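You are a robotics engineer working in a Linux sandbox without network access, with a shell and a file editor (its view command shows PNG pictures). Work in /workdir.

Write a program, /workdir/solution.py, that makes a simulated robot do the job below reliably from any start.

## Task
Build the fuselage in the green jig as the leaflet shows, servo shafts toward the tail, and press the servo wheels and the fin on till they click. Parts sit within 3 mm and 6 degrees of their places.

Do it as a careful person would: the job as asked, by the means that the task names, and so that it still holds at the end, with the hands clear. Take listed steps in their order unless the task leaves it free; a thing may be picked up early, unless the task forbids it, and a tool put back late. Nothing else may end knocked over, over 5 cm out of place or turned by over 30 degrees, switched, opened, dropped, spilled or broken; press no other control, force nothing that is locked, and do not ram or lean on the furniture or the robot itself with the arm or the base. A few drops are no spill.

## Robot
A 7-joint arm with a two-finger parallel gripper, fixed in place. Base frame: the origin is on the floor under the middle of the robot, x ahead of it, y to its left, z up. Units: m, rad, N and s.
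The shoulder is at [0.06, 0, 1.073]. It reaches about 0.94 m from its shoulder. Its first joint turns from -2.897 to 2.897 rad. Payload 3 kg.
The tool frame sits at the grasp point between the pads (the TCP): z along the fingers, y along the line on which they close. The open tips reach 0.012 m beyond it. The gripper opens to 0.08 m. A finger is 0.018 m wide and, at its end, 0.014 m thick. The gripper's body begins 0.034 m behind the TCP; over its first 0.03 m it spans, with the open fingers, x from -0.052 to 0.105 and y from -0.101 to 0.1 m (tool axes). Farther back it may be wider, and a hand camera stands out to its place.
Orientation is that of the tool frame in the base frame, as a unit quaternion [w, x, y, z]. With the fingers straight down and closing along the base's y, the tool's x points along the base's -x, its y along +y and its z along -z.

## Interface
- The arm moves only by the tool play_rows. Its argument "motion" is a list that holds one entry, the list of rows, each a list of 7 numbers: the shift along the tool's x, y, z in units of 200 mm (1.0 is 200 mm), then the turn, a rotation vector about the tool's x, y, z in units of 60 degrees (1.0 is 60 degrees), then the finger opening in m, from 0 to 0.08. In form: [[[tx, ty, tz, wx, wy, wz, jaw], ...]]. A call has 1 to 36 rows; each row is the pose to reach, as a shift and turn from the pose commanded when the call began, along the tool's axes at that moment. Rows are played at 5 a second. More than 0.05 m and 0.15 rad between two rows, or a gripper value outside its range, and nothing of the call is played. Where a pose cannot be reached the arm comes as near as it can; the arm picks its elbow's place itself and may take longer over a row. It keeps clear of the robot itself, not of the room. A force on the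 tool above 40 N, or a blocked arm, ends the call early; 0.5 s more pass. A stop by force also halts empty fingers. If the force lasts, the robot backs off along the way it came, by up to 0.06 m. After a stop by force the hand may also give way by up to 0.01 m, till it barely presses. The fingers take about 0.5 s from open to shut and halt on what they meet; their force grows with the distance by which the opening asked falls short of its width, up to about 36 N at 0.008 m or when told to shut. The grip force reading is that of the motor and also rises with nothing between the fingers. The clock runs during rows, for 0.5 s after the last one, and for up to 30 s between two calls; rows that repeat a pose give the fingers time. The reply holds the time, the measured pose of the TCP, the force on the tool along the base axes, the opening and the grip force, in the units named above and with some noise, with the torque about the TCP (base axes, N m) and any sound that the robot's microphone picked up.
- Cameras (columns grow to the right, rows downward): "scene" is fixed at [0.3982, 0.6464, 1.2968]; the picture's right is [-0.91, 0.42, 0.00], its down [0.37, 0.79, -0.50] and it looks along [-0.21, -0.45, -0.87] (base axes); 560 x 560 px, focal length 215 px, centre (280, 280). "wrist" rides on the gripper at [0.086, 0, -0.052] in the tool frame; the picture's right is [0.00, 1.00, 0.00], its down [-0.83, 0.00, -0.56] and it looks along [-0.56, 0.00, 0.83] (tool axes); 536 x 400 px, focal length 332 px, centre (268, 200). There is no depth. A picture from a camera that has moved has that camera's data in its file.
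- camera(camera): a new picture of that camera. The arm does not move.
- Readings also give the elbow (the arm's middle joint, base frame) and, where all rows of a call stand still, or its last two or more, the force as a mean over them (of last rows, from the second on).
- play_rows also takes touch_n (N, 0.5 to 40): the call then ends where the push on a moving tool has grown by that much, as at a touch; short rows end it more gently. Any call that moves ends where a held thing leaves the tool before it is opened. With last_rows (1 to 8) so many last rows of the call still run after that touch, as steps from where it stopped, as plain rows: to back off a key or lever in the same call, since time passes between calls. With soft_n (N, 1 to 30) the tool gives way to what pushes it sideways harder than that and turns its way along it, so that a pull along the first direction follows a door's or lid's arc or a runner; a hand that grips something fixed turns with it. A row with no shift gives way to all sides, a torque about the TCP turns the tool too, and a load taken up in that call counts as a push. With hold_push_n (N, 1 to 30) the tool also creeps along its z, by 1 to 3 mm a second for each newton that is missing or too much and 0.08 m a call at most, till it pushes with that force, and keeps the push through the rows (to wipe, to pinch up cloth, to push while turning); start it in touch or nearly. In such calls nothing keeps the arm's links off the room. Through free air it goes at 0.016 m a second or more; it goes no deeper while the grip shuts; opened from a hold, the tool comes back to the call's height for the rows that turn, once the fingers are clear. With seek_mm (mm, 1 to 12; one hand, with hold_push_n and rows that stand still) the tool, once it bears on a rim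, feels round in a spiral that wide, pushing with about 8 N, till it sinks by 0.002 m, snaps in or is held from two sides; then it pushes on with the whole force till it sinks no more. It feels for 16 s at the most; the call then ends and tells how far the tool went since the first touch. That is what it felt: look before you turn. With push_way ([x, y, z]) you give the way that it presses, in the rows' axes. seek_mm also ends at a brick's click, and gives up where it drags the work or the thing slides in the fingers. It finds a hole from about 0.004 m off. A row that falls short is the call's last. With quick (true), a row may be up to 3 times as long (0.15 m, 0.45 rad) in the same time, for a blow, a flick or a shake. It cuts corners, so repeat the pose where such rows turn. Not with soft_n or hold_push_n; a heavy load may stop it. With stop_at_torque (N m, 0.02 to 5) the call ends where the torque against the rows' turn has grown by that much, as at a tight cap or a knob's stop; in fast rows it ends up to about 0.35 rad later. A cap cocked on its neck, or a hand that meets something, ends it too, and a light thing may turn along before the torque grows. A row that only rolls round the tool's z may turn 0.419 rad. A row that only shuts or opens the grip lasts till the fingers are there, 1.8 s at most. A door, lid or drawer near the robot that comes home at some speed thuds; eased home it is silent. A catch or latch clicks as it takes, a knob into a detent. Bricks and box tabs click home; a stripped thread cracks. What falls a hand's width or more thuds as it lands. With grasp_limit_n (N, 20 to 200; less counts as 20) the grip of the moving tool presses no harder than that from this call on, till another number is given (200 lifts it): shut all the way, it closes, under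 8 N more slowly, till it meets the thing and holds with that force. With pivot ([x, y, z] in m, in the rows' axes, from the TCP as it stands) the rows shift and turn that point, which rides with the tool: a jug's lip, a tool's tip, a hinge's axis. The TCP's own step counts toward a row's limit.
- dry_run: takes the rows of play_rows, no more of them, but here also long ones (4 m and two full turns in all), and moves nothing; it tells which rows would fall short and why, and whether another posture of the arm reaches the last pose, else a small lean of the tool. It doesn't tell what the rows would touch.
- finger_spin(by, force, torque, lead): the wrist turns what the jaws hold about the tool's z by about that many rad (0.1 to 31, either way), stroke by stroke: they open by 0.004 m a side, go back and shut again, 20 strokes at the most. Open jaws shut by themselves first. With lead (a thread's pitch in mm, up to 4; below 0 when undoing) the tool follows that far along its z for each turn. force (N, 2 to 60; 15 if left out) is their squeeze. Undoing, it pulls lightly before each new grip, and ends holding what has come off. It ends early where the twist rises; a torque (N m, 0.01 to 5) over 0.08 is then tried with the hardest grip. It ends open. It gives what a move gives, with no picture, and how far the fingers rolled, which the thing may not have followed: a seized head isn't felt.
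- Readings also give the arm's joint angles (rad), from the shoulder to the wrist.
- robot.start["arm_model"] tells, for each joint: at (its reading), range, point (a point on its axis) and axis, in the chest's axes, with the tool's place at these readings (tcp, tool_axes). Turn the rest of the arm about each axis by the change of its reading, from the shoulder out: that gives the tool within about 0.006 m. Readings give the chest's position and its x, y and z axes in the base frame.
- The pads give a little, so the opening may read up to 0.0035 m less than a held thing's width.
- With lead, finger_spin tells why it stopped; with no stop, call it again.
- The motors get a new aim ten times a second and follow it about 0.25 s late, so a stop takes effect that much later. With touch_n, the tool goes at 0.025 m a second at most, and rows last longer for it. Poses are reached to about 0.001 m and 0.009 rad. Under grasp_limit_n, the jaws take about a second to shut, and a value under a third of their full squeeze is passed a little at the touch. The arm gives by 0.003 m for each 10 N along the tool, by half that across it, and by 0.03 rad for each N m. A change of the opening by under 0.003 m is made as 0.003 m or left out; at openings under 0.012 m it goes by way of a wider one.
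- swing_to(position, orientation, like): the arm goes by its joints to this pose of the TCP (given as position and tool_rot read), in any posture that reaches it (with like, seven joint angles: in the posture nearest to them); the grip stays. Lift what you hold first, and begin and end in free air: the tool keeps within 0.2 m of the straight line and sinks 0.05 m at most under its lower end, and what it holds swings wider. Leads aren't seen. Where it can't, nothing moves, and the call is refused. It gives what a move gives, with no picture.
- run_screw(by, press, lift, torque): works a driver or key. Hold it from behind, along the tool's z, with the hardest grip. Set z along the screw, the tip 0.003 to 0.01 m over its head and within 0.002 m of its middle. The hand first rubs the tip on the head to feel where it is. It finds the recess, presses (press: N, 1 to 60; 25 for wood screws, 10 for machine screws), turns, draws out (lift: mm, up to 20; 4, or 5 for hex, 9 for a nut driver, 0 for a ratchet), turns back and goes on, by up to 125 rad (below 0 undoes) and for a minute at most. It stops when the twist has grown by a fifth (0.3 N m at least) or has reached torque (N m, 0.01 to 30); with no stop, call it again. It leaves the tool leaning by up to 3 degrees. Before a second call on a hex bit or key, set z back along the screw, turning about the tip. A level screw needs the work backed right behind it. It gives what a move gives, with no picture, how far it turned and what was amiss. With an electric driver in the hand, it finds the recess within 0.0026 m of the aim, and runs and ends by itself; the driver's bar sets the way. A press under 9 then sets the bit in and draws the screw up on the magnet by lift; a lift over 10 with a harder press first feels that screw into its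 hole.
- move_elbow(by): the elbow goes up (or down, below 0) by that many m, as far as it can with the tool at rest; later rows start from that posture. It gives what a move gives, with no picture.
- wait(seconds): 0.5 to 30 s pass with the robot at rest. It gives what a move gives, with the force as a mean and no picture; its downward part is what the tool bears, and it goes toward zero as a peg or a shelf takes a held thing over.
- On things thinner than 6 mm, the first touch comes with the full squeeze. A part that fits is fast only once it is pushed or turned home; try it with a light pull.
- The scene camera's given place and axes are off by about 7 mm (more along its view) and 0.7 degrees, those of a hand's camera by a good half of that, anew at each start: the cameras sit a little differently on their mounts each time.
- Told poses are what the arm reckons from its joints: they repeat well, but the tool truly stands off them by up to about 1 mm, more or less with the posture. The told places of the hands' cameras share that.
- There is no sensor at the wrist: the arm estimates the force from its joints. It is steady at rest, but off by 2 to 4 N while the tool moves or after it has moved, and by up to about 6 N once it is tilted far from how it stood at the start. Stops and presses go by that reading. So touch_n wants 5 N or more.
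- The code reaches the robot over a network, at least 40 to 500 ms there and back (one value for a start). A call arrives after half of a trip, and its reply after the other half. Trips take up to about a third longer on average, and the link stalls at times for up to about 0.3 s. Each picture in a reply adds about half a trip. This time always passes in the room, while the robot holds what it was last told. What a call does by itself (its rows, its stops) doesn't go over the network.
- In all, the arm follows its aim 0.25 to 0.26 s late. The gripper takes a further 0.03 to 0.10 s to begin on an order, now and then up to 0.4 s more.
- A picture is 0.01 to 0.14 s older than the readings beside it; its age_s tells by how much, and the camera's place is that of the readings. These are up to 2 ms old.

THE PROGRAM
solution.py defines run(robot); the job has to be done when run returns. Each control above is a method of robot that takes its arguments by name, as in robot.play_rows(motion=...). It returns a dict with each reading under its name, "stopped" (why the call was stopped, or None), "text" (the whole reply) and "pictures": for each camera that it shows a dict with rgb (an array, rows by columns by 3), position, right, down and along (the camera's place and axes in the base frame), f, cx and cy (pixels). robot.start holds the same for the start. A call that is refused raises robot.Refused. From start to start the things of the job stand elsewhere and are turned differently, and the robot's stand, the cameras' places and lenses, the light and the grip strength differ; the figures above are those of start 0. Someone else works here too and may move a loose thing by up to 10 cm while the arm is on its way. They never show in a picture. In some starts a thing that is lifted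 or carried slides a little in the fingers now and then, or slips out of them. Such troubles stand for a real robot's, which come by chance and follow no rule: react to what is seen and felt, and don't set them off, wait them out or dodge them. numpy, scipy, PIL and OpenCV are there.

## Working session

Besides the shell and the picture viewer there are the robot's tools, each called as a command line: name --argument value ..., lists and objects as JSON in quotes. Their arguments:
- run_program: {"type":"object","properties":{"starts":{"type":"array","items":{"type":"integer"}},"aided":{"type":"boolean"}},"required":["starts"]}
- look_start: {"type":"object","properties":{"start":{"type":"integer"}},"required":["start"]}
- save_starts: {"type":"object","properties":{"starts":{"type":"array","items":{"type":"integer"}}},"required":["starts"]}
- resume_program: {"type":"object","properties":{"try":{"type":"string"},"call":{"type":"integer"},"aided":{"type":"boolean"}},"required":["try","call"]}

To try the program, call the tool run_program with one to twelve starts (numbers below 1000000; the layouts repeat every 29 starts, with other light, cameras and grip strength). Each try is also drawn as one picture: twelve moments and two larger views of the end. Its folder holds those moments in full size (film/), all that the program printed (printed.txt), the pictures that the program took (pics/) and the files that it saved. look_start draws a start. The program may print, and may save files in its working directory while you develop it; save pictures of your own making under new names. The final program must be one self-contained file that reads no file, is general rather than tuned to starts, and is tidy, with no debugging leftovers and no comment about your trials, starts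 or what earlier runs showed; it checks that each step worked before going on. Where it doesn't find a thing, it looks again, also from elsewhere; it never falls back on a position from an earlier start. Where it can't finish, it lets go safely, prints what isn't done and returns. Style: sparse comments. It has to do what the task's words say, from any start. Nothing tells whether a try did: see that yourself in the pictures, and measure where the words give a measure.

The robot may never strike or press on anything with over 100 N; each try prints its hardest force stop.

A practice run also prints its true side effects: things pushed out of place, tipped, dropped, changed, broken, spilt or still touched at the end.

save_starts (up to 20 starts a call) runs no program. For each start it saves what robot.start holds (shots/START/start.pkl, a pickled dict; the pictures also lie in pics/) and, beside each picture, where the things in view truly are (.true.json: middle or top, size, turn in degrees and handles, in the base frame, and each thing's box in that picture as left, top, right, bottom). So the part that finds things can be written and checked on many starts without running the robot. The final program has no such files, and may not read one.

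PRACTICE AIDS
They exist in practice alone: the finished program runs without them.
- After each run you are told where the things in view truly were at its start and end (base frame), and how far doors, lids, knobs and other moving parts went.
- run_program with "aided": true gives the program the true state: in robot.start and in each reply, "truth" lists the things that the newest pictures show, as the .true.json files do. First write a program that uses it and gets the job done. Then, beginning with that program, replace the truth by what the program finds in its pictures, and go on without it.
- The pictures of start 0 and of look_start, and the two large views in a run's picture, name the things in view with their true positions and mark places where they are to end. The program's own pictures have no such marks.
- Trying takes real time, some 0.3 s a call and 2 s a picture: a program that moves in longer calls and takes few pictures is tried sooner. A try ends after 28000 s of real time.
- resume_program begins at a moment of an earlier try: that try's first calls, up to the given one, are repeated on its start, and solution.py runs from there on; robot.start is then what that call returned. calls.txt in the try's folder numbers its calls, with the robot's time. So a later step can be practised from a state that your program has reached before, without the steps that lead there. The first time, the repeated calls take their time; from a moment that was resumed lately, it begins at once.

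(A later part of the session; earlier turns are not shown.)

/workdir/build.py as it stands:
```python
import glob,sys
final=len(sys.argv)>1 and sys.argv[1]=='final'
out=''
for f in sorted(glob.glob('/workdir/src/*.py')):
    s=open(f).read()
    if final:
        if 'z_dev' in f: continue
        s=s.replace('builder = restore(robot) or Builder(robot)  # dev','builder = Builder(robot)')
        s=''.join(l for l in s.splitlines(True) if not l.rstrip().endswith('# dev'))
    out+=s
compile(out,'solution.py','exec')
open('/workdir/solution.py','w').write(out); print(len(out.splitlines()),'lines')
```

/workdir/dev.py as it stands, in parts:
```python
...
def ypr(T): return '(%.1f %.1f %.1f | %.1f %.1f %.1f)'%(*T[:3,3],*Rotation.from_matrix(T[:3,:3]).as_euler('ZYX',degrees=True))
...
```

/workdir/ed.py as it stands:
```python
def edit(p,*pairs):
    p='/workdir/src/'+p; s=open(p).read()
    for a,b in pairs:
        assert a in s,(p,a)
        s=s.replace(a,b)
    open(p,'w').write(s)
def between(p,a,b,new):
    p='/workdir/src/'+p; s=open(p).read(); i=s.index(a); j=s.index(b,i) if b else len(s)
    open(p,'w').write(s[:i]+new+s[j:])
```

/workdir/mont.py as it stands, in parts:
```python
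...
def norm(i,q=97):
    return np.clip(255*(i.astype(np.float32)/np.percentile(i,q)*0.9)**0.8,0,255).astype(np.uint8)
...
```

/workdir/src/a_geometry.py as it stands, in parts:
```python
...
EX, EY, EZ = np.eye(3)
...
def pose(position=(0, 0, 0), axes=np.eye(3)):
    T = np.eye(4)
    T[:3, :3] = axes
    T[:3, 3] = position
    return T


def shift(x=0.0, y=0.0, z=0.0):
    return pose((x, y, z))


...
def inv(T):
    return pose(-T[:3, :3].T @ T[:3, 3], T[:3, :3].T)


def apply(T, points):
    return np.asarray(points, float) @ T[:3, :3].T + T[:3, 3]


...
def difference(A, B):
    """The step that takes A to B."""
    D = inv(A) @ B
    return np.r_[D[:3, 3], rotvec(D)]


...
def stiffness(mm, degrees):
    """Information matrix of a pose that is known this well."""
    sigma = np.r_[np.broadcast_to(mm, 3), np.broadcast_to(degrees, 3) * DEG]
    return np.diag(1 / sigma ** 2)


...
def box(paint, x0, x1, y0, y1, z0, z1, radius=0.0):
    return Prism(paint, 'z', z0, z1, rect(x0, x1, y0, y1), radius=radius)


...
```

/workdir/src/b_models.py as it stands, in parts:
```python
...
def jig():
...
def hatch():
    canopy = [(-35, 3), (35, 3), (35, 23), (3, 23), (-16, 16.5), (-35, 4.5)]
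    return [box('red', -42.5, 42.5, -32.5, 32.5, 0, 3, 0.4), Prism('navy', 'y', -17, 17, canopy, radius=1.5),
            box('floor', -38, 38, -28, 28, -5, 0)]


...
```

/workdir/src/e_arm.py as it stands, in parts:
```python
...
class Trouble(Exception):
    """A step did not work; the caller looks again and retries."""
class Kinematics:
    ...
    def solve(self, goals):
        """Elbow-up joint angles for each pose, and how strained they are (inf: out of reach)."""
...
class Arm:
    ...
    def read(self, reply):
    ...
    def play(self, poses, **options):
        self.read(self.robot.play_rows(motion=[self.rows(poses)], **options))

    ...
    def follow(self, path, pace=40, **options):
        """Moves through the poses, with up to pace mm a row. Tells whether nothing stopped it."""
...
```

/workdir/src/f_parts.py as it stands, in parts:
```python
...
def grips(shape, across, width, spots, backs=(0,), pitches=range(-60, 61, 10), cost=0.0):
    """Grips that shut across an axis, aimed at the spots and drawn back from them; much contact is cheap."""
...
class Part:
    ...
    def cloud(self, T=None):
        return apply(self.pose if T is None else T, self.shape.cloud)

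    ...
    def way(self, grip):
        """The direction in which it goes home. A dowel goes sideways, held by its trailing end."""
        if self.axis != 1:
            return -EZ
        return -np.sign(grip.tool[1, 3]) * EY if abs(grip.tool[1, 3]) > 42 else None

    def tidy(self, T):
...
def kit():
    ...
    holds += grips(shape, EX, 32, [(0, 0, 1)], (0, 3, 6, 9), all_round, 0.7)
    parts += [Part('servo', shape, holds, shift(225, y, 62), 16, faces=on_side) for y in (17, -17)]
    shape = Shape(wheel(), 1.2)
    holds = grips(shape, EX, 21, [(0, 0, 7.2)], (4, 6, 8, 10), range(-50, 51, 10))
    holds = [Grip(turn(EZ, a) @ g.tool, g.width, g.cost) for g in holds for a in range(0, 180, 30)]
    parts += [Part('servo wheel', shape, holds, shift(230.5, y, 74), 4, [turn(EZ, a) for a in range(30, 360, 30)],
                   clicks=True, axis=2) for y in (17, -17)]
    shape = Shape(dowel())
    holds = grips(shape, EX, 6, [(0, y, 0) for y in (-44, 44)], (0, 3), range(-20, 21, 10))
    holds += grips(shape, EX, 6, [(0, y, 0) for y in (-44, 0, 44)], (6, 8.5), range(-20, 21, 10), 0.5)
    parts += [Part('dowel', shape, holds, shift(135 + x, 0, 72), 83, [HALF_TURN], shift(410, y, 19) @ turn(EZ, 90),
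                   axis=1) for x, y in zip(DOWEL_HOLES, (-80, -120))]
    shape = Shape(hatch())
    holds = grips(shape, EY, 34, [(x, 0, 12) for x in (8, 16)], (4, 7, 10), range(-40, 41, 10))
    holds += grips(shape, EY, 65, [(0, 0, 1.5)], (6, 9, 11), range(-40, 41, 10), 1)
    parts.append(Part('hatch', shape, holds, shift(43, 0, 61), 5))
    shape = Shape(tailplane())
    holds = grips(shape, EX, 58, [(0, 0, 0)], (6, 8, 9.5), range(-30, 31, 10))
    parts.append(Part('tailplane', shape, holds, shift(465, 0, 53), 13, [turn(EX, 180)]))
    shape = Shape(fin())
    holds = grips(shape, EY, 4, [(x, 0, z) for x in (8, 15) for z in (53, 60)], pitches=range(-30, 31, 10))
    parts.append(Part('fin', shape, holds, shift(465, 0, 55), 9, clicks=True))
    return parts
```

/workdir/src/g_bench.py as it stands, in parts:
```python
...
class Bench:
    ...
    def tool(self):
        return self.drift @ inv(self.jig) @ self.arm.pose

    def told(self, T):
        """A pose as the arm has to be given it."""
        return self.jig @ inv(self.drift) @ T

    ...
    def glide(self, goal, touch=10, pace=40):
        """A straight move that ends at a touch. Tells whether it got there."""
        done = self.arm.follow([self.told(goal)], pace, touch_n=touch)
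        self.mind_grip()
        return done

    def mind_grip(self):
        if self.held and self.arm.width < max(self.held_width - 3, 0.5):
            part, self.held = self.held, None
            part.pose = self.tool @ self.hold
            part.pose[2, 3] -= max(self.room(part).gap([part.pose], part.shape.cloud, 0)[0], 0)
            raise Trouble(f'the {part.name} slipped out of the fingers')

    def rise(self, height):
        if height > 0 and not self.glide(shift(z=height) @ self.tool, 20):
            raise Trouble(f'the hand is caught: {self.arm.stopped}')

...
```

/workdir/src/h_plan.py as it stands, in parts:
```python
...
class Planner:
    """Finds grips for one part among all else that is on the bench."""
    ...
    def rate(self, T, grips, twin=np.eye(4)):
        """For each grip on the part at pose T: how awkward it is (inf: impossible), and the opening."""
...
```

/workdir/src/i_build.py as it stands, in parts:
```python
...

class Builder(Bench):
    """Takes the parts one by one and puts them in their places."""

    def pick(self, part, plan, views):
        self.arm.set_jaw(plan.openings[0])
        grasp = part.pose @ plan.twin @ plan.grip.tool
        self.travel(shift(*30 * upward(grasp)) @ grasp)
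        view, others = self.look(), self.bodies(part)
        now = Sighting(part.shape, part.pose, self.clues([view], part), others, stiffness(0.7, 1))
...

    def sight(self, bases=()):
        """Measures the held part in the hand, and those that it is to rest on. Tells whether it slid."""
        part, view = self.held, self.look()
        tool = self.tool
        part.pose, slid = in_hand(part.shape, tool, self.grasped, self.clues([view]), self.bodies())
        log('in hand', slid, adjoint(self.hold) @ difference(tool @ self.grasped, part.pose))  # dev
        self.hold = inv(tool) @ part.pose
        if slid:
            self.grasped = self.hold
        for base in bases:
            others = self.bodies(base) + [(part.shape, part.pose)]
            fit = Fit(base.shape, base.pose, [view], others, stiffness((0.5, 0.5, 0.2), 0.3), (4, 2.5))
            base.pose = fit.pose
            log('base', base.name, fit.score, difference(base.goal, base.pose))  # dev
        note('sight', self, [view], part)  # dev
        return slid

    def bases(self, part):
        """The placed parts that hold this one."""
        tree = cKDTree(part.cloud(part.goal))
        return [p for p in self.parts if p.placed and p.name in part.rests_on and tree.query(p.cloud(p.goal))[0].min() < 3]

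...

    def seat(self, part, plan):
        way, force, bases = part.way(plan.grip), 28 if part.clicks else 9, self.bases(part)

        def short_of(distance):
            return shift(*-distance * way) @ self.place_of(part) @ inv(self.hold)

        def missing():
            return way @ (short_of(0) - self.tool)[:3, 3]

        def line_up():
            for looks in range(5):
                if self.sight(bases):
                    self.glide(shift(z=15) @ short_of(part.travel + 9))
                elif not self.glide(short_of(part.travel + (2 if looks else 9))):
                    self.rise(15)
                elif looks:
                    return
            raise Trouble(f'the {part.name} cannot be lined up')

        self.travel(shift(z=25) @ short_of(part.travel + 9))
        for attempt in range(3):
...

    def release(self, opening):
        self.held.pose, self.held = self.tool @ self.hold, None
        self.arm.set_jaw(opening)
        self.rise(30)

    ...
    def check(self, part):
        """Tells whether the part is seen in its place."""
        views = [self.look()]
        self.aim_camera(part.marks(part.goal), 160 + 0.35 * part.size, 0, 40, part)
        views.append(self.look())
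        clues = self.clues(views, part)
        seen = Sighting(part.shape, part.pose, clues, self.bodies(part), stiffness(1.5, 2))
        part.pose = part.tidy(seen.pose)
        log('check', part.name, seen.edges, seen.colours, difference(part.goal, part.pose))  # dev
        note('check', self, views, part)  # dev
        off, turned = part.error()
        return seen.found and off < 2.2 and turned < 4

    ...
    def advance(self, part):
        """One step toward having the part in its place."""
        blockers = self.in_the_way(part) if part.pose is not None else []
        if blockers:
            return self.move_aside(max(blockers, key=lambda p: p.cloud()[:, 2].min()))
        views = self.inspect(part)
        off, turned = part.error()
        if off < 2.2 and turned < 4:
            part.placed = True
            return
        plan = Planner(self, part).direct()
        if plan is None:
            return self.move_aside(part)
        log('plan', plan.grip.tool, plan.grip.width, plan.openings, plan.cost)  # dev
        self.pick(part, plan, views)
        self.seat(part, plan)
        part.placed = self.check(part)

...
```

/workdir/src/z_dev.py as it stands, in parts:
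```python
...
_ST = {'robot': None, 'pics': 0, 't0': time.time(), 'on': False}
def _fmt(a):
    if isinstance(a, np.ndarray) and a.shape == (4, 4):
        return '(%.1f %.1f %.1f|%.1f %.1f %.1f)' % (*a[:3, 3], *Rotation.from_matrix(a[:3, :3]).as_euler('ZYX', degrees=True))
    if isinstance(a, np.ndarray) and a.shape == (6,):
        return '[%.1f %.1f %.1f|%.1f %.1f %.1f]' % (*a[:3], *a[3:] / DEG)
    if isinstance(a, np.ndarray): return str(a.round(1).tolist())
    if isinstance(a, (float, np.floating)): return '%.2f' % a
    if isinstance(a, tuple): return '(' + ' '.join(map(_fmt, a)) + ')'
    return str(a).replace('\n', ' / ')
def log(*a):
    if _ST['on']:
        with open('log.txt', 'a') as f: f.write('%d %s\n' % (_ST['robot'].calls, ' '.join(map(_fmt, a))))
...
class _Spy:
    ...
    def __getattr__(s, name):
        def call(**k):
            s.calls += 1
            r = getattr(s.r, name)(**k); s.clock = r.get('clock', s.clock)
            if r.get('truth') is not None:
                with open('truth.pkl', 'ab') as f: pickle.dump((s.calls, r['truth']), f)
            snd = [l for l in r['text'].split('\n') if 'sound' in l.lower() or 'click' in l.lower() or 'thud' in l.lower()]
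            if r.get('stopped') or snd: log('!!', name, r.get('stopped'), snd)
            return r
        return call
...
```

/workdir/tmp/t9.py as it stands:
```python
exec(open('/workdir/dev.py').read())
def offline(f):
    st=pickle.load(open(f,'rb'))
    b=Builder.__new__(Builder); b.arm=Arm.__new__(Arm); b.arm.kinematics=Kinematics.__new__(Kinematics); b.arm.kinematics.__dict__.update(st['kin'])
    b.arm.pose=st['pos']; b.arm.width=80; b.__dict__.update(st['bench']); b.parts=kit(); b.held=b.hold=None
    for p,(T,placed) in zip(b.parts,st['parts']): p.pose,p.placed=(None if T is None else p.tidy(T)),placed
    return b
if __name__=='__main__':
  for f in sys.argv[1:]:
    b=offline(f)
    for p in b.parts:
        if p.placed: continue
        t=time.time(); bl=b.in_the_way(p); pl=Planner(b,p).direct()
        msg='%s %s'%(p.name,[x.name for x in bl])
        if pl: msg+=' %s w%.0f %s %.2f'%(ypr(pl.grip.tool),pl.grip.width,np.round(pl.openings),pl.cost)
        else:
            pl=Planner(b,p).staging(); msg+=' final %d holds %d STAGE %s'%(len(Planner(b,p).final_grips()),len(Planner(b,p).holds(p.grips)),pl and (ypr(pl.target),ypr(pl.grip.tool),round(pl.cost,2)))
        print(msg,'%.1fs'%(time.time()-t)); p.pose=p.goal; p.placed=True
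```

View /workdir/tmp/a.png

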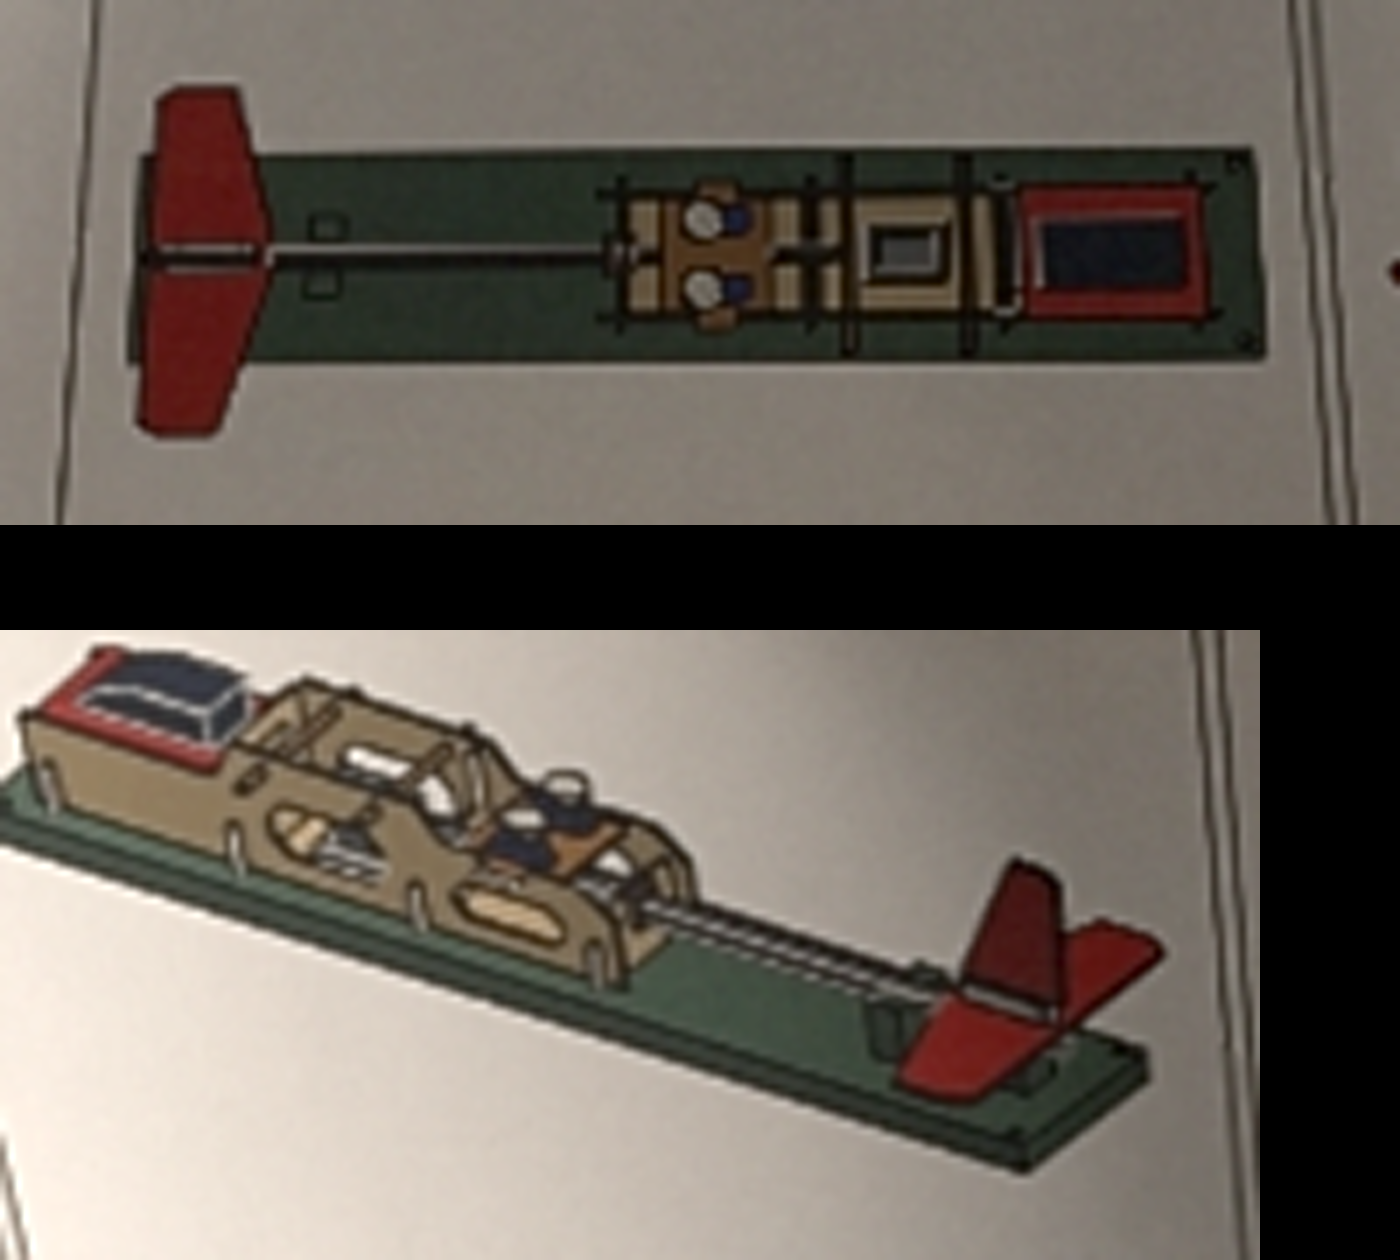

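```bash
cd /workdir && cat ed.py
python3 - <<'E'
from ed import *
edit('z_dev.py',("snd = [l for l in r['text'].split('\\n') if 'sound' in l.lower() or 'click' in l.lower() or 'thud' in l.lower()]",
"""snd = [l for l in r['text'].split('\\n') if l.split(':')[0] not in _PLAIN] if name not in ('camera', 'dry_run') else []
            if s.calls < 3 or _ST.get('verbose'): log('text', name, r['text'], list(r))"""),
("def _fmt(a):","_PLAIN = {'clock', 'position', 'tool_rot', 'wrist_force', 'moment', 'width', 'grasp_force', 'joint angles', 'elbow', 'chest position', 'chest axes', 'stopped', ''}\ndef _fmt(a):"),
("if r.get('stopped') or snd: log(","snd = [l for l in snd if l not in _ST.setdefault('seen', {}) or 'heard' in l]\n            for l in snd: _ST['seen'][l] = 1\n            if r.get('stopped') or snd: log("))
edit('f_parts.py',("shift(43, 0, 61), 5))","shift(39.3, 0, 61), 5))"),
("""    holds = grips(shape, EX, 6, [(0, y, 0) for y in (-44, 44)], (0, 3), range(-20, 21, 10))
    holds += grips(shape, EX, 6, [(0, y, 0) for y in (-44, 0, 44)], (6, 8.5), range(-20, 21, 10), 0.5)
""","""    holds = grips(shape, EX, 6, [(0, y, 0) for y in (-47, -45, -43, 43, 45, 47)], (0, 3), (-45, -38, 38, 45))
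    holds += grips(shape, EX, 6, [(0, y, 0) for y in (-30, 0, 30)], (6, 8.5), range(-20, 21, 10))
"""),
("""        \"\"\"The direction in which it goes home. A dowel goes sideways, held by its trailing end.\"\"\"
        if self.axis != 1:
            return -EZ
        return -np.sign(grip.tool[1, 3]) * EY if abs(grip.tool[1, 3]) > 42 else None
""","""        \"\"\"The direction in which it goes home. A dowel goes sideways, with its tip in the camera's sight.\"\"\"
        if self.axis != 1:
            return -EZ
        way = -np.sign(grip.tool[1, 3]) * EY
        return way if min(way @ grip.tool[:3, 0], way @ grip.tool[:3, 2]) > 0.5 else None
"""))
edit('b_models.py',("box('floor', -38, 38, -28, 28, -5, 0)","box('floor', -36, 36, -28, 28, -5, 0)"))
between('i_build.py',"    def bases(self, part):","    def release(self, opening):","""    def seat(self, part, plan):
        fitting = Fitting(self, part.way(plan.grip))
        insert = fitting.press if part.clicks else fitting.thread if part.axis == 1 else fitting.lower
        self.travel(shift(z=25) @ fitting.short_of(part.travel + 9))
        for attempt in range(3):
            fitting.line_up()
            if insert():
                fitting.centre()
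                return self.release(plan.openings[1])
            fitting.back_off()
        raise Trouble(f'the {part.name} does not go in')

""")
edit('i_build.py',("class Builder(Bench):",'''class Fitting:
    """The last few centimetres of the held part's way home."""

    def __init__(self, bench, way):
        self.bench, self.arm, self.part, self.way = bench, bench.arm, bench.held, way
        tree, self.bases = cKDTree(self.part.cloud(self.part.goal)), {}
        for base in bench.parts:
            if base.placed and base.name in self.part.rests_on:
                points = base.shape.cloud[tree.query(base.cloud(base.goal))[0] < 3]
                if len(points):
                    self.bases[base] = points.mean(0)

    def offsets(self):
        """How far the parts that hold this one are off their goals, where they hold it."""
        return np.array([apply(b.pose, p) - apply(b.goal, p) for b, p in self.bases.items()] or [np.zeros(3)])

    def short_of(self, distance):
        return shift(*self.offsets().mean(0) - distance * self.way) @ self.part.goal @ inv(self.bench.hold)

    def missing(self):
        return self.way @ (self.short_of(0) - self.bench.tool)[:3, 3]

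    def line_up(self):
        bench, travel = self.bench, self.part.travel
        for looks in range(5):
            if bench.sight(self.bases):
                bench.glide(shift(z=15) @ self.short_of(travel + 9))
            elif not bench.glide(self.short_of(travel + (2 if looks else 9))):
                bench.rise(15)
            elif looks:
                log('lined up', difference(self.short_of(travel + 2), bench.tool))  # dev
                return
        raise Trouble(f'the {self.part.name} cannot be lined up')

    def push(self, distance, force=9, pace=1.2):
        path = [self.short_of(d) for d in (self.missing() - 0.8, distance)]
        self.arm.follow([self.bench.told(T) for T in path], pace, touch_n=force)
        self.bench.mind_grip()
        log('pushed', self.missing(), self.arm.force, difference(self.short_of(0), self.bench.tool))  # dev

    def bear_down(self, force, **options):
        way = list(map(float, self.way @ self.bench.tool[:3, :3]))
        self.arm.play([self.arm.pose] * 5, hold_push_n=force, push_way=way, **options)
        self.bench.mind_grip()
        log('bore', force, options, self.missing(), self.arm.force, difference(self.short_of(0), self.bench.tool))  # dev

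    def lower(self):
        self.push(-2.7)
        if self.missing() > 1.5:
            self.bench.sight()
        if self.missing() > 1.5:
            self.bear_down(12, seek_mm=3)
        return self.missing() <= max(1.5, min(self.part.travel - 5, 5))

    def press(self):
        _ST['verbose'] = True  # dev
        self.push(-2.7)
        for force in (10, 16, 22, 30):
            self.bear_down(force)
        _ST['verbose'] = False  # dev
        return self.missing() < 1

    def thread(self):
        """Goes a little way into each hole and looks whether that has pushed the sides along."""
        for before, after in ((None, 77), (23, 15)):
            if before:
                self.push(before, pace=3)
                self.bench.sight(self.bases)
            earlier = self.offsets()
            self.push(after)
            self.bench.sight(self.bases, 2.5)
            log('threaded', self.offsets() - earlier)  # dev
            if ((self.offsets() - earlier) @ self.way).max() > 3:
                return False
        self.push(self.offsets().mean(0) @ self.way)
        return self.missing() < 3

    def centre(self):
        """Takes up the play that all the parts have in the jig."""
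        off = (self.part.goal - self.bench.tool @ self.bench.hold)[:3] @ np.r_[self.part.shape.middle, 1] * (1, 1, 0)
        log('centre', off)  # dev
        if np.linalg.norm(off) > 0.8:
            self.bench.glide(shift(*off) @ self.bench.tool, 7, 1)

    def back_off(self):
        self.bench.glide(shift(*-self.way * (self.part.travel + 12 - self.missing())) @ self.bench.tool, 25)


class Builder(Bench):'''),
("def sight(self, bases=()):","def sight(self, bases=(), play=0.5):"),
("stiffness((0.5, 0.5, 0.2), 0.3), (4, 2.5))","stiffness((0.5, play, 0.2), (0.6 * play, 0.3, 0.3)), (8 * play, 2.5))"),
("return seen.found and off < 2.2 and turned < 4","return seen.found and off < 2.7 and turned < 5"),
("if off < 2.2 and turned < 4:","if off < 2.7 and turned < 5:"))
E
python3 build.py && python3 tmp/t9.py runs/013_start21/state0480.pkl
```

```text
def edit(p,*pairs):
    p='/workdir/src/'+p; s=open(p).read()
    for a,b in pairs:
        assert a in s,(p,a)
        s=s.replace(a,b)
    open(p,'w').write(s)
def between(p,a,b,new):
    p='/workdir/src/'+p; s=open(p).read(); i=s.index(a); j=s.index(b,i) if b else len(s)
    open(p,'w').write(s[:i]+new+s[j:])
1909 lines
servo wheel [] (0.0 0.0 13.2 | 60.0 0.0 180.0) w21 [35. 35.] 1.06 1.9s
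servo wheel [] (2.5 4.3 15.9 | 60.0 30.0 -180.0) w21 [35. 35.] 3.10 0.3s
dowel [] final 2 holds 28 STAGE ('(410.0 -80.0 19.0 | 90.0 0.0 0.0)', '(0.0 -1.0 5.9 | -90.0 10.0 180.0)', np.float64(1.42)) 0.2s
dowel [] (0.0 -48.8 2.4 | 90.0 -38.0 180.0) w6 [20. 20.] 5.59 0.0s
hatch [] (9.2 0.0 18.9 | 180.0 -10.0 180.0) w34 [48. 48.] 0.56 0.1s
tailplane [] (0.0 1.6 9.4 | -90.0 -10.0 180.0) w58 [72. 72.] 2.70 0.1s
fin [] (8.0 0.0 53.0 | 180.0 0.0 180.0) w4 [18. 18.] 0.49 0.1s
```

```bash
cd /workdir && cat > tmp/t11.py <<'E'
__name__='x'
exec(open('/workdir/tmp/t9.py').read())
for f in sys.argv[1:]:
    b=offline(f)
    print(f,'robot at',apply(inv(b.jig),[0,0,0]).round())
    for p in b.parts[:14]: p.pose=p.goal; p.placed=True
    for p in b.parts[14:16]:
        pl=Planner(b,p)
        for g in p.grips:
            if p.way(g) is None: continue
            T=p.goal@g.tool
            q,s=b.arm.kinematics.solve(b.told(np.array([T]+[p.pose@t@g.tool for t in p.twins])))
            print(ypr(g.tool),'gc %.2f'%g.cost,'goal %.2f'%pl.rate(p.goal,[g])[0][0],'pick',[round(pl.rate(p.pose,[g],t)[0][0],2) for t in p.twins],'strain',s.round(2),q[0].round(1))
        p.pose=p.goal; p.placed=True
        break
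E
python3 tmp/t11.py runs/013_start21/state0480.pkl runs/013_start4/state0420.pkl
```

```text
runs/013_start21/state0480.pkl robot at [ 283. -503. -741.]
(0.0 -47.0 0.0 | 90.0 -38.0 180.0) gc 1.32 goal inf pick [np.float64(inf), np.float64(inf)] strain [ inf 0.34 0.  ] [ 1.2  0.5 -0.5  2.8  0.3 -0.7 -2.7]
(0.0 -48.8 2.4 | 90.0 -38.0 180.0) gc 1.36 goal 2.61 pick [np.float64(inf), np.float64(inf)] strain [0.85 0.34 0.  ] [ 0.3  0.2  0.1  2.6 -2.4  0.4 -0.4]
(0.0 -47.0 0.0 | 90.0 -45.0 180.0) gc 1.28 goal inf pick [np.float64(inf), np.float64(inf)] strain [0.89 0.34 0.  ] [ 0.4  0.2  0.   2.6 -2.5  0.5 -0.3]
(0.0 -49.1 2.1 | 90.0 -45.0 180.0) gc 1.39 goal 3.12 pick [np.float64(inf), np.float64(inf)] strain [0.89 0.33 0.  ] [ 0.4  0.2  0.   2.6 -2.5  0.5 -0.3]
(0.0 -45.0 0.0 | 90.0 -38.0 180.0) gc 1.24 goal inf pick [np.float64(inf), np.float64(inf)] strain [ inf 0.35 0.  ] [ 1.   0.5 -0.4  2.8  0.4 -0.7 -2.8]
(0.0 -46.8 2.4 | 90.0 -38.0 180.0) gc 1.28 goal inf pick [np.float64(inf), np.float64(inf)] strain [0.85 0.34 0.  ] [ 0.3  0.2  0.1  2.6 -2.4  0.4 -0.4]
(0.0 -45.0 0.0 | 90.0 -45.0 180.0) gc 1.21 goal inf pick [np.float64(inf), np.float64(inf)] strain [0.89 0.34 0.  ] [ 0.4  0.2  0.   2.6 -2.5  0.5 -0.3]
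(0.0 -47.1 2.1 | 90.0 -45.0 180.0) gc 1.31 goal inf pick [np.float64(inf), np.float64(inf)] strain [0.89 0.34 0.  ] [ 0.4  0.2  0.   2.6 -2.5  0.5 -0.3]
(0.0 -43.0 0.0 | 90.0 -38.0 180.0) gc 1.16 goal inf pick [np.float64(inf), np.float64(inf)] strain [ inf 0.35 0.  ] [ 1.   0.5 -0.4  2.8  0.4 -0.7 -2.8]
(0.0 -44.8 2.4 | 90.0 -38.0 180.0) gc 1.20 goal inf pick [np.float64(inf), np.float64(inf)] strain [ inf 0.34 0.  ] [ 1.2  0.5 -0.5  2.8  0.3 -0.7 -2.7]
(0.0 -43.0 0.0 | 90.0 -45.0 180.0) gc 1.13 goal inf pick [np.float64(inf), np.float64(inf)] strain [0.89 0.34 0.  ] [ 0.4  0.2  0.   2.6 -2.5  0.5 -0.3]
(0.0 -45.1 2.1 | 90.0 -45.0 180.0) gc 1.21 goal inf pick [np.float64(inf), np.float64(inf)] strain [0.89 0.34 0.  ] [ 0.4  0.2  0.   2.6 -2.5  0.5 -0.3]
(0.0 43.0 0.0 | -90.0 -45.0 180.0) gc 1.13 goal inf pick [np.float64(inf), np.float64(inf)] strain [0.   0.   0.34] [0.2 0.7 0.  1.7 0.2 1.5 0.2]
(0.0 45.1 2.1 | -90.0 -45.0 180.0) gc 1.21 goal inf pick [np.float64(inf), np.float64(inf)] strain [0.   0.   0.34] [0.2 0.7 0.  1.7 0.2 1.5 0.2]
(0.0 43.0 0.0 | -90.0 -38.0 180.0) gc 1.16 goal inf pick [np.float64(inf), np.float64(inf)] strain [0.   0.   0.35] [0.3 0.7 0.  1.8 0.2 1.3 0.2]
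(0.0 44.8 2.4 | -90.0 -38.0 180.0) gc 1.20 goal inf pick [np.float64(inf), np.float64(inf)] strain [0.   0.   0.34] [0.3 0.7 0.  1.8 0.2 1.3 0.2]
(0.0 45.0 0.0 | -90.0 -45.0 180.0) gc 1.21 goal inf pick [np.float64(inf), np.float64(inf)] strain [0.   0.   0.34] [0.2 0.8 0.  1.7 0.2 1.5 0.2]
(0.0 47.1 2.1 | -90.0 -45.0 180.0) gc 1.31 goal inf pick [np.float64(inf), np.float64(inf)] strain [0.   0.   0.34] [0.2 0.8 0.  1.6 0.2 1.5 0.2]
(0.0 45.0 0.0 | -90.0 -38.0 180.0) gc 1.24 goal inf pick [np.float64(inf), np.float64(inf)] strain [0.   0.   0.35] [0.3 0.7 0.  1.8 0.2 1.3 0.2]
(0.0 46.8 2.4 | -90.0 -38.0 180.0) gc 1.28 goal inf pick [np.float64(inf), np.float64(inf)] strain [0.   0.   0.34] [0.3 0.7 0.  1.8 0.2 1.3 0.2]
(0.0 47.0 0.0 | -90.0 -45.0 180.0) gc 1.28 goal inf pick [np.float64(inf), np.float64(inf)] strain [0.   0.   0.34] [0.2 0.8 0.  1.6 0.2 1.5 0.2]
(0.0 49.1 2.1 | -90.0 -45.0 180.0) gc 1.39 goal inf pick [np.float64(inf), np.float64(inf)] strain [0.   0.   0.33] [0.2 0.8 0.  1.6 0.2 1.5 0.2]
(0.0 47.0 0.0 | -90.0 -38.0 180.0) gc 1.32 goal inf pick [np.float64(inf), np.float64(inf)] strain [0.   0.   0.34] [0.3 0.7 0.  1.8 0.2 1.3 0.2]
(0.0 48.8 2.4 | -90.0 -38.0 180.0) gc 1.36 goal inf pick [np.float64(inf), np.float64(inf)] strain [0.   0.   0.34] [0.3 0.7 0.  1.8 0.2 1.4 0.2]
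runs/013_start4/state0420.pkl robot at [ 283. -554. -741.]
(0.0 -47.0 0.0 | 90.0 -38.0 180.0) gc 1.32 goal inf pick [np.float64(inf), np.float64(inf)] strain [ inf 0.21 0.02] [ 1.8  0.6 -0.3  2.6  0.5 -0.5 -2.9]
(0.0 -48.8 2.4 | 90.0 -38.0 180.0) gc 1.36 goal 4.39 pick [np.float64(inf), np.float64(inf)] strain [2.64 0.21 0.02] [ 1.8  0.6 -0.3  2.6  0.5 -0.5 -2.9]
(0.0 -47.0 0.0 | 90.0 -45.0 180.0) gc 1.28 goal inf pick [np.float64(inf), np.float64(inf)] strain [ inf 0.22 0.03] [ 1.8  0.7 -0.4  2.6  0.5 -0.7 -2.8]
(0.0 -49.1 2.1 | 90.0 -45.0 180.0) gc 1.39 goal inf pick [np.float64(inf), np.float64(inf)] strain [ inf 0.22 0.02] [ 1.9  0.7 -0.4  2.6  0.5 -0.7 -2.8]
(0.0 -45.0 0.0 | 90.0 -38.0 180.0) gc 1.24 goal inf pick [np.float64(inf), np.float64(inf)] strain [2.64 0.22 0.02] [ 1.8  0.6 -0.3  2.5  0.5 -0.5 -2.9]
(0.0 -46.8 2.4 | 90.0 -38.0 180.0) gc 1.28 goal inf pick [np.float64(inf), np.float64(inf)] strain [2.62 0.21 0.02] [ 1.8  0.6 -0.3  2.6  0.5 -0.5 -2.9]
(0.0 -45.0 0.0 | 90.0 -45.0 180.0) gc 1.21 goal inf pick [np.float64(inf), np.float64(inf)] strain [ inf 0.23 0.03] [ 1.8  0.7 -0.4  2.6  0.5 -0.7 -2.8]
(0.0 -47.1 2.1 | 90.0 -45.0 180.0) gc 1.31 goal inf pick [np.float64(inf), np.float64(inf)] strain [ inf 0.22 0.03] [ 1.9  0.7 -0.4  2.6  0.5 -0.7 -2.8]
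(0.0 -43.0 0.0 | 90.0 -38.0 180.0) gc 1.16 goal inf pick [np.float64(inf), np.float64(inf)] strain [2.62 0.22 0.02] [ 1.8  0.6 -0.3  2.5  0.5 -0.5 -2.9]
(0.0 -44.8 2.4 | 90.0 -38.0 180.0) gc 1.20 goal inf pick [np.float64(inf), np.float64(inf)] strain [2.61 0.21 0.02] [ 1.8  0.6 -0.3  2.6  0.5 -0.5 -2.9]
(0.0 -43.0 0.0 | 90.0 -45.0 180.0) gc 1.13 goal inf pick [np.float64(inf), np.float64(inf)] strain [ inf 0.23 0.03] [ 1.8  0.7 -0.4  2.5  0.5 -0.7 -2.9]
(0.0 -45.1 2.1 | 90.0 -45.0 180.0) gc 1.21 goal inf pick [np.float64(inf), np.float64(inf)] strain [ inf 0.23 0.03] [ 1.8  0.6 -0.4  2.6  0.5 -0.7 -2.8]
(0.0 43.0 0.0 | -90.0 -45.0 180.0) gc 1.13 goal inf pick [np.float64(inf), np.float64(inf)] strain [0.   0.03 0.23] [1.1 1.  0.  1.2 0.2 1.7 0.3]
(0.0 45.1 2.1 | -90.0 -45.0 180.0) gc 1.21 goal inf pick [np.float64(inf), np.float64(inf)] strain [0.   0.03 0.23] [1.1 1.  0.  1.2 0.2 1.7 0.3]
(0.0 43.0 0.0 | -90.0 -38.0 180.0) gc 1.16 goal inf pick [np.float64(inf), np.float64(inf)] strain [0.   0.02 0.22] [1.1 0.9 0.  1.4 0.2 1.5 0.2]
(0.0 44.8 2.4 | -90.0 -38.0 180.0) gc 1.20 goal inf pick [np.float64(inf), np.float64(inf)] strain [0.   0.02 0.21] [1.1 0.9 0.  1.4 0.2 1.5 0.2]
(0.0 45.0 0.0 | -90.0 -45.0 180.0) gc 1.21 goal inf pick [np.float64(inf), np.float64(inf)] strain [0.   0.03 0.23] [1.1 1.  0.  1.2 0.2 1.7 0.3]
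(0.0 47.1 2.1 | -90.0 -45.0 180.0) gc 1.31 goal inf pick [np.float64(inf), np.float64(inf)] strain [0.   0.03 0.22] [1.1 1.  0.  1.2 0.2 1.7 0.3]
(0.0 45.0 0.0 | -90.0 -38.0 180.0) gc 1.24 goal inf pick [np.float64(inf), np.float64(inf)] strain [0.   0.02 0.22] [1.1 0.9 0.  1.4 0.2 1.5 0.2]
(0.0 46.8 2.4 | -90.0 -38.0 180.0) gc 1.28 goal inf pick [np.float64(inf), np.float64(inf)] strain [0.   0.02 0.21] [1.1 0.9 0.  1.4 0.2 1.5 0.3]
(0.0 47.0 0.0 | -90.0 -45.0 180.0) gc 1.28 goal inf pick [np.float64(inf), np.float64(inf)] strain [0.   0.03 0.22] [1.1 1.  0.  1.2 0.2 1.7 0.3]
(0.0 49.1 2.1 | -90.0 -45.0 180.0) gc 1.39 goal inf pick [np.float64(inf), np.float64(inf)] strain [0.   0.02 0.22] [1.1 1.  0.  1.2 0.2 1.7 0.3]
(0.0 47.0 0.0 | -90.0 -38.0 180.0) gc 1.32 goal inf pick [np.float64(inf), np.float64(inf)] strain [0.   0.02 0.21] [1.1 0.9 0.  1.4 0.2 1.5 0.2]
(0.0 48.8 2.4 | -90.0 -38.0 180.0) gc 1.36 goal inf pick [np.float64(inf), np.float64(inf)] strain [0.   0.02 0.21] [1.1 0.9 0.  1.3 0.2 1.5 0.3]
```

```bash
cd /workdir && python3 - <<'E'
from ed import *
edit('f_parts.py',("for y in (-47, -45, -43, 43, 45, 47)], (0, 3), (-45, -38, 38, 45))","for y in (-46, -44, 44, 46)], (1, 3), range(-20, 21, 10))"),
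("A dowel goes sideways, with its tip in the camera's sight.","A dowel goes sideways, held by its end and under the camera."),
("return way if min(way @ grip.tool[:3, 0], way @ grip.tool[:3, 2]) > 0.5 else None","return way if abs(grip.tool[1, 3]) > 42 and way @ grip.tool[:3, 0] > 0 and way @ grip.tool[:3, 2] > -0.1 else None"))
E
python3 tmp/t11.py runs/013_start21/state0480.pkl runs/013_start4/state0420.pkl | sed 's/np.float64//g' | grep -v "goal inf"
```

```text
runs/013_start21/state0480.pkl robot at [ 283. -503. -741.]
(0.0 -46.0 1.0 | 90.0 0.0 180.0) gc 1.34 goal 0.38 pick [(0.55), (inf)] strain [0.   0.55 0.37] [ 0.4  0.2  0.   2.6  0.   0.3 -2.7]
(0.0 -46.0 3.0 | 90.0 0.0 180.0) gc 1.34 goal 0.18 pick [(0.55), (inf)] strain [0.   0.55 0.36] [ 0.4  0.2  0.   2.6  0.   0.3 -2.7]
(0.0 -46.2 1.0 | 90.0 -10.0 180.0) gc 1.39 goal 0.94 pick [(0.65), (inf)] strain [0.48 0.57 0.04] [ 0.6  0.2 -0.2  2.7 -0.3  0.1 -2.4]
(0.0 -46.5 3.0 | 90.0 -10.0 180.0) gc 1.38 goal 0.93 pick [(0.61), (inf)] strain [0.47 0.54 0.03] [ 0.6  0.2 -0.2  2.7 -0.3  0.1 -2.4]
(0.0 -46.3 0.9 | 90.0 -20.0 180.0) gc 1.38 goal 1.99 pick [(inf), (inf)] strain [1.09 0.31 0.  ] [ 1.   0.3 -0.4  2.8  0.3 -0.2 -2.8]
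(0.0 -47.0 2.8 | 90.0 -20.0 180.0) gc 1.37 goal 2.00 pick [(inf), (inf)] strain [1.1 0.3 0. ] [ 1.   0.3 -0.5  2.8  0.3 -0.2 -2.8]
(0.0 -44.0 1.0 | 90.0 0.0 180.0) gc 1.23 goal 0.58 pick [(0.55), (inf)] strain [0.   0.55 0.37] [ 0.4  0.2  0.   2.6  0.   0.3 -2.7]
(0.0 -44.0 3.0 | 90.0 0.0 180.0) gc 1.23 goal 0.38 pick [(0.54), (inf)] strain [0.   0.54 0.36] [ 0.4  0.2  0.   2.6  0.   0.3 -2.7]
(0.0 -44.5 3.0 | 90.0 -10.0 180.0) gc 1.29 goal 1.12 pick [(1.01), (inf)] strain [0.46 0.54 0.04] [ 0.6  0.2 -0.2  2.7 -0.3  0.1 -2.4]
(0.0 44.0 3.0 | -90.0 0.0 180.0) gc 1.23 goal 0.58 pick [(inf), (0.54)] strain [0.   0.36 0.54] [0.3 0.4 0.  2.3 0.  0.4 0.3]
(0.0 46.2 1.0 | -90.0 -10.0 180.0) gc 1.39 goal 0.66 pick [(inf), (0.65)] strain [0.   0.04 0.57] [0.3 0.4 0.  2.2 0.1 0.7 0.3]
(0.0 46.5 3.0 | -90.0 -10.0 180.0) gc 1.38 goal 0.46 pick [(inf), (0.61)] strain [0.   0.03 0.54] [0.3 0.4 0.  2.2 0.1 0.7 0.3]
(0.0 46.0 1.0 | -90.0 0.0 180.0) gc 1.34 goal 0.44 pick [(inf), (0.55)] strain [0.   0.37 0.55] [0.3 0.4 0.  2.3 0.  0.4 0.3]
(0.0 46.0 3.0 | -90.0 0.0 180.0) gc 1.34 goal 0.44 pick [(inf), (0.55)] strain [0.   0.36 0.55] [0.3 0.4 0.  2.3 0.  0.4 0.3]
runs/013_start4/state0420.pkl robot at [ 283. -554. -741.]
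(0.0 -46.0 1.0 | 90.0 0.0 180.0) gc 1.34 goal 0.38 pick [(0.26), (inf)] strain [0.   0.26 0.19] [ 1.2  0.4  0.   2.3  0.   0.4 -2.7]
(0.0 -46.0 3.0 | 90.0 0.0 180.0) gc 1.34 goal 0.18 pick [(0.25), (inf)] strain [0.   0.25 0.18] [ 1.2  0.4  0.   2.3  0.   0.4 -2.7]
(0.0 -46.2 1.0 | 90.0 -10.0 180.0) gc 1.39 goal 0.69 pick [(0.31), (inf)] strain [0.23 0.24 0.  ] [ 1.3  0.4 -0.1  2.4 -0.2  0.2 -2.5]
(0.0 -46.5 3.0 | 90.0 -10.0 180.0) gc 1.38 goal 0.68 pick [(0.3), (inf)] strain [0.22 0.23 0.  ] [ 1.3  0.4 -0.1  2.4 -0.2  0.2 -2.5]
(0.0 -46.3 0.9 | 90.0 -20.0 180.0) gc 1.38 goal 1.63 pick [(inf), (inf)] strain [0.73 0.09 0.  ] [ 1.7  0.4 -0.5  2.5 -0.1 -0.1 -2.5]
(0.0 -47.0 2.8 | 90.0 -20.0 180.0) gc 1.37 goal 1.63 pick [(inf), (inf)] strain [0.72 0.09 0.  ] [ 1.7  0.4 -0.5  2.5 -0.1 -0.1 -2.5]
(0.0 -44.0 1.0 | 90.0 0.0 180.0) gc 1.23 goal 0.58 pick [(0.26), (inf)] strain [0.   0.26 0.19] [ 1.2  0.4  0.   2.3  0.   0.4 -2.7]
(0.0 -44.0 3.0 | 90.0 0.0 180.0) gc 1.23 goal 0.38 pick [(0.25), (inf)] strain [0.   0.25 0.18] [ 1.2  0.4  0.   2.3  0.   0.4 -2.7]
(0.0 -44.5 3.0 | 90.0 -10.0 180.0) gc 1.29 goal 0.88 pick [(0.7), (inf)] strain [0.22 0.23 0.  ] [ 1.3  0.4 -0.1  2.4 -0.2  0.2 -2.5]
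(0.0 44.0 3.0 | -90.0 0.0 180.0) gc 1.23 goal 0.58 pick [(inf), (0.25)] strain [0.   0.18 0.25] [1.2 0.5 0.  2.  0.  0.6 0.4]
(0.0 46.2 1.0 | -90.0 -10.0 180.0) gc 1.39 goal 0.66 pick [(inf), (0.31)] strain [0.   0.   0.24] [1.1 0.6 0.  1.9 0.1 0.8 0.3]
(0.0 46.5 3.0 | -90.0 -10.0 180.0) gc 1.38 goal 0.46 pick [(inf), (0.3)] strain [0.   0.   0.23] [1.1 0.6 0.  1.9 0.1 0.8 0.3]
(0.0 46.0 1.0 | -90.0 0.0 180.0) gc 1.34 goal 0.44 pick [(inf), (0.26)] strain [0.   0.19 0.26] [1.2 0.5 0.  2.  0.  0.6 0.4]
(0.0 46.0 3.0 | -90.0 0.0 180.0) gc 1.34 goal 0.44 pick [(inf), (0.25)] strain [0.   0.18 0.25] [1.2 0.5 0.  2.  0.  0.6 0.4]
```

```bash
cd /workdir && python3 - <<'E'
from ed import *
edit('i_build.py',("((None, 77), (23, 15))","((None, 68), (23, 10))"))
E
python3 build.py
```

```text
1909 lines
```

resume_program --try "013_start21" --call 480 --aided true

```text
start 21: the program ran to its end; ended at 1212 s after 291 calls; force stops 0; side effects: none; picture: runs/014_start21/film.png
truly, at the start (base frame, m): forked former middle [0.61, 0.297, 0.781], turned 0.0 degrees; firewall middle [0.61, 0.185, 0.772], turned 0.0 degrees; low former middle [0.61, 0.073, 0.768], turned 0.0 degrees; window former middle [0.61, -0.039, 0.781], turned 0.0 degrees; nose hatch middle [0.819, -0.258, 0.754], turned 149.0 degrees; wing dowel middle [0.385, -0.128, 0.759], turned 0.0 degrees; wing dowel middle [0.425, -0.128, 0.759], turned 0.0 degrees; fuselage side middle [0.277, 0.136, 0.773], turned -87.0 degrees; fuselage side middle [0.383, 0.125, 0.777], turned -89.0 degrees; tail boom middle [0.544, 0.033, 0.77], turned -89.0 degrees; tailplane middle [0.321, -0.141, 0.754], turned 0.0 degrees; micro servo middle [0.426, -0.019, 0.756], turned -98.0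 degrees; micro servo middle [0.629, -0.38, 0.76], turned 162.0 degrees; small battery middle [0.619, -0.202, 0.756], turned 83.0 degrees; receiver middle [0.485, -0.238, 0.761], turned -3.0 degrees; servo plate middle [0.509, -0.323, 0.755], turned 9.0 degrees
truly, at the end (base frame, m): tail boom middle [0.505, -0.049, 0.79], turned -90.0 degrees; tailplane middle [0.506, -0.184, 0.793], turned -90.0 degrees; tail fin middle [0.506, -0.188, 0.836], turned -90.0 degrees; fuselage leaflet middle [0.773, 0.081, 0.873], turned -83.0 degrees
```

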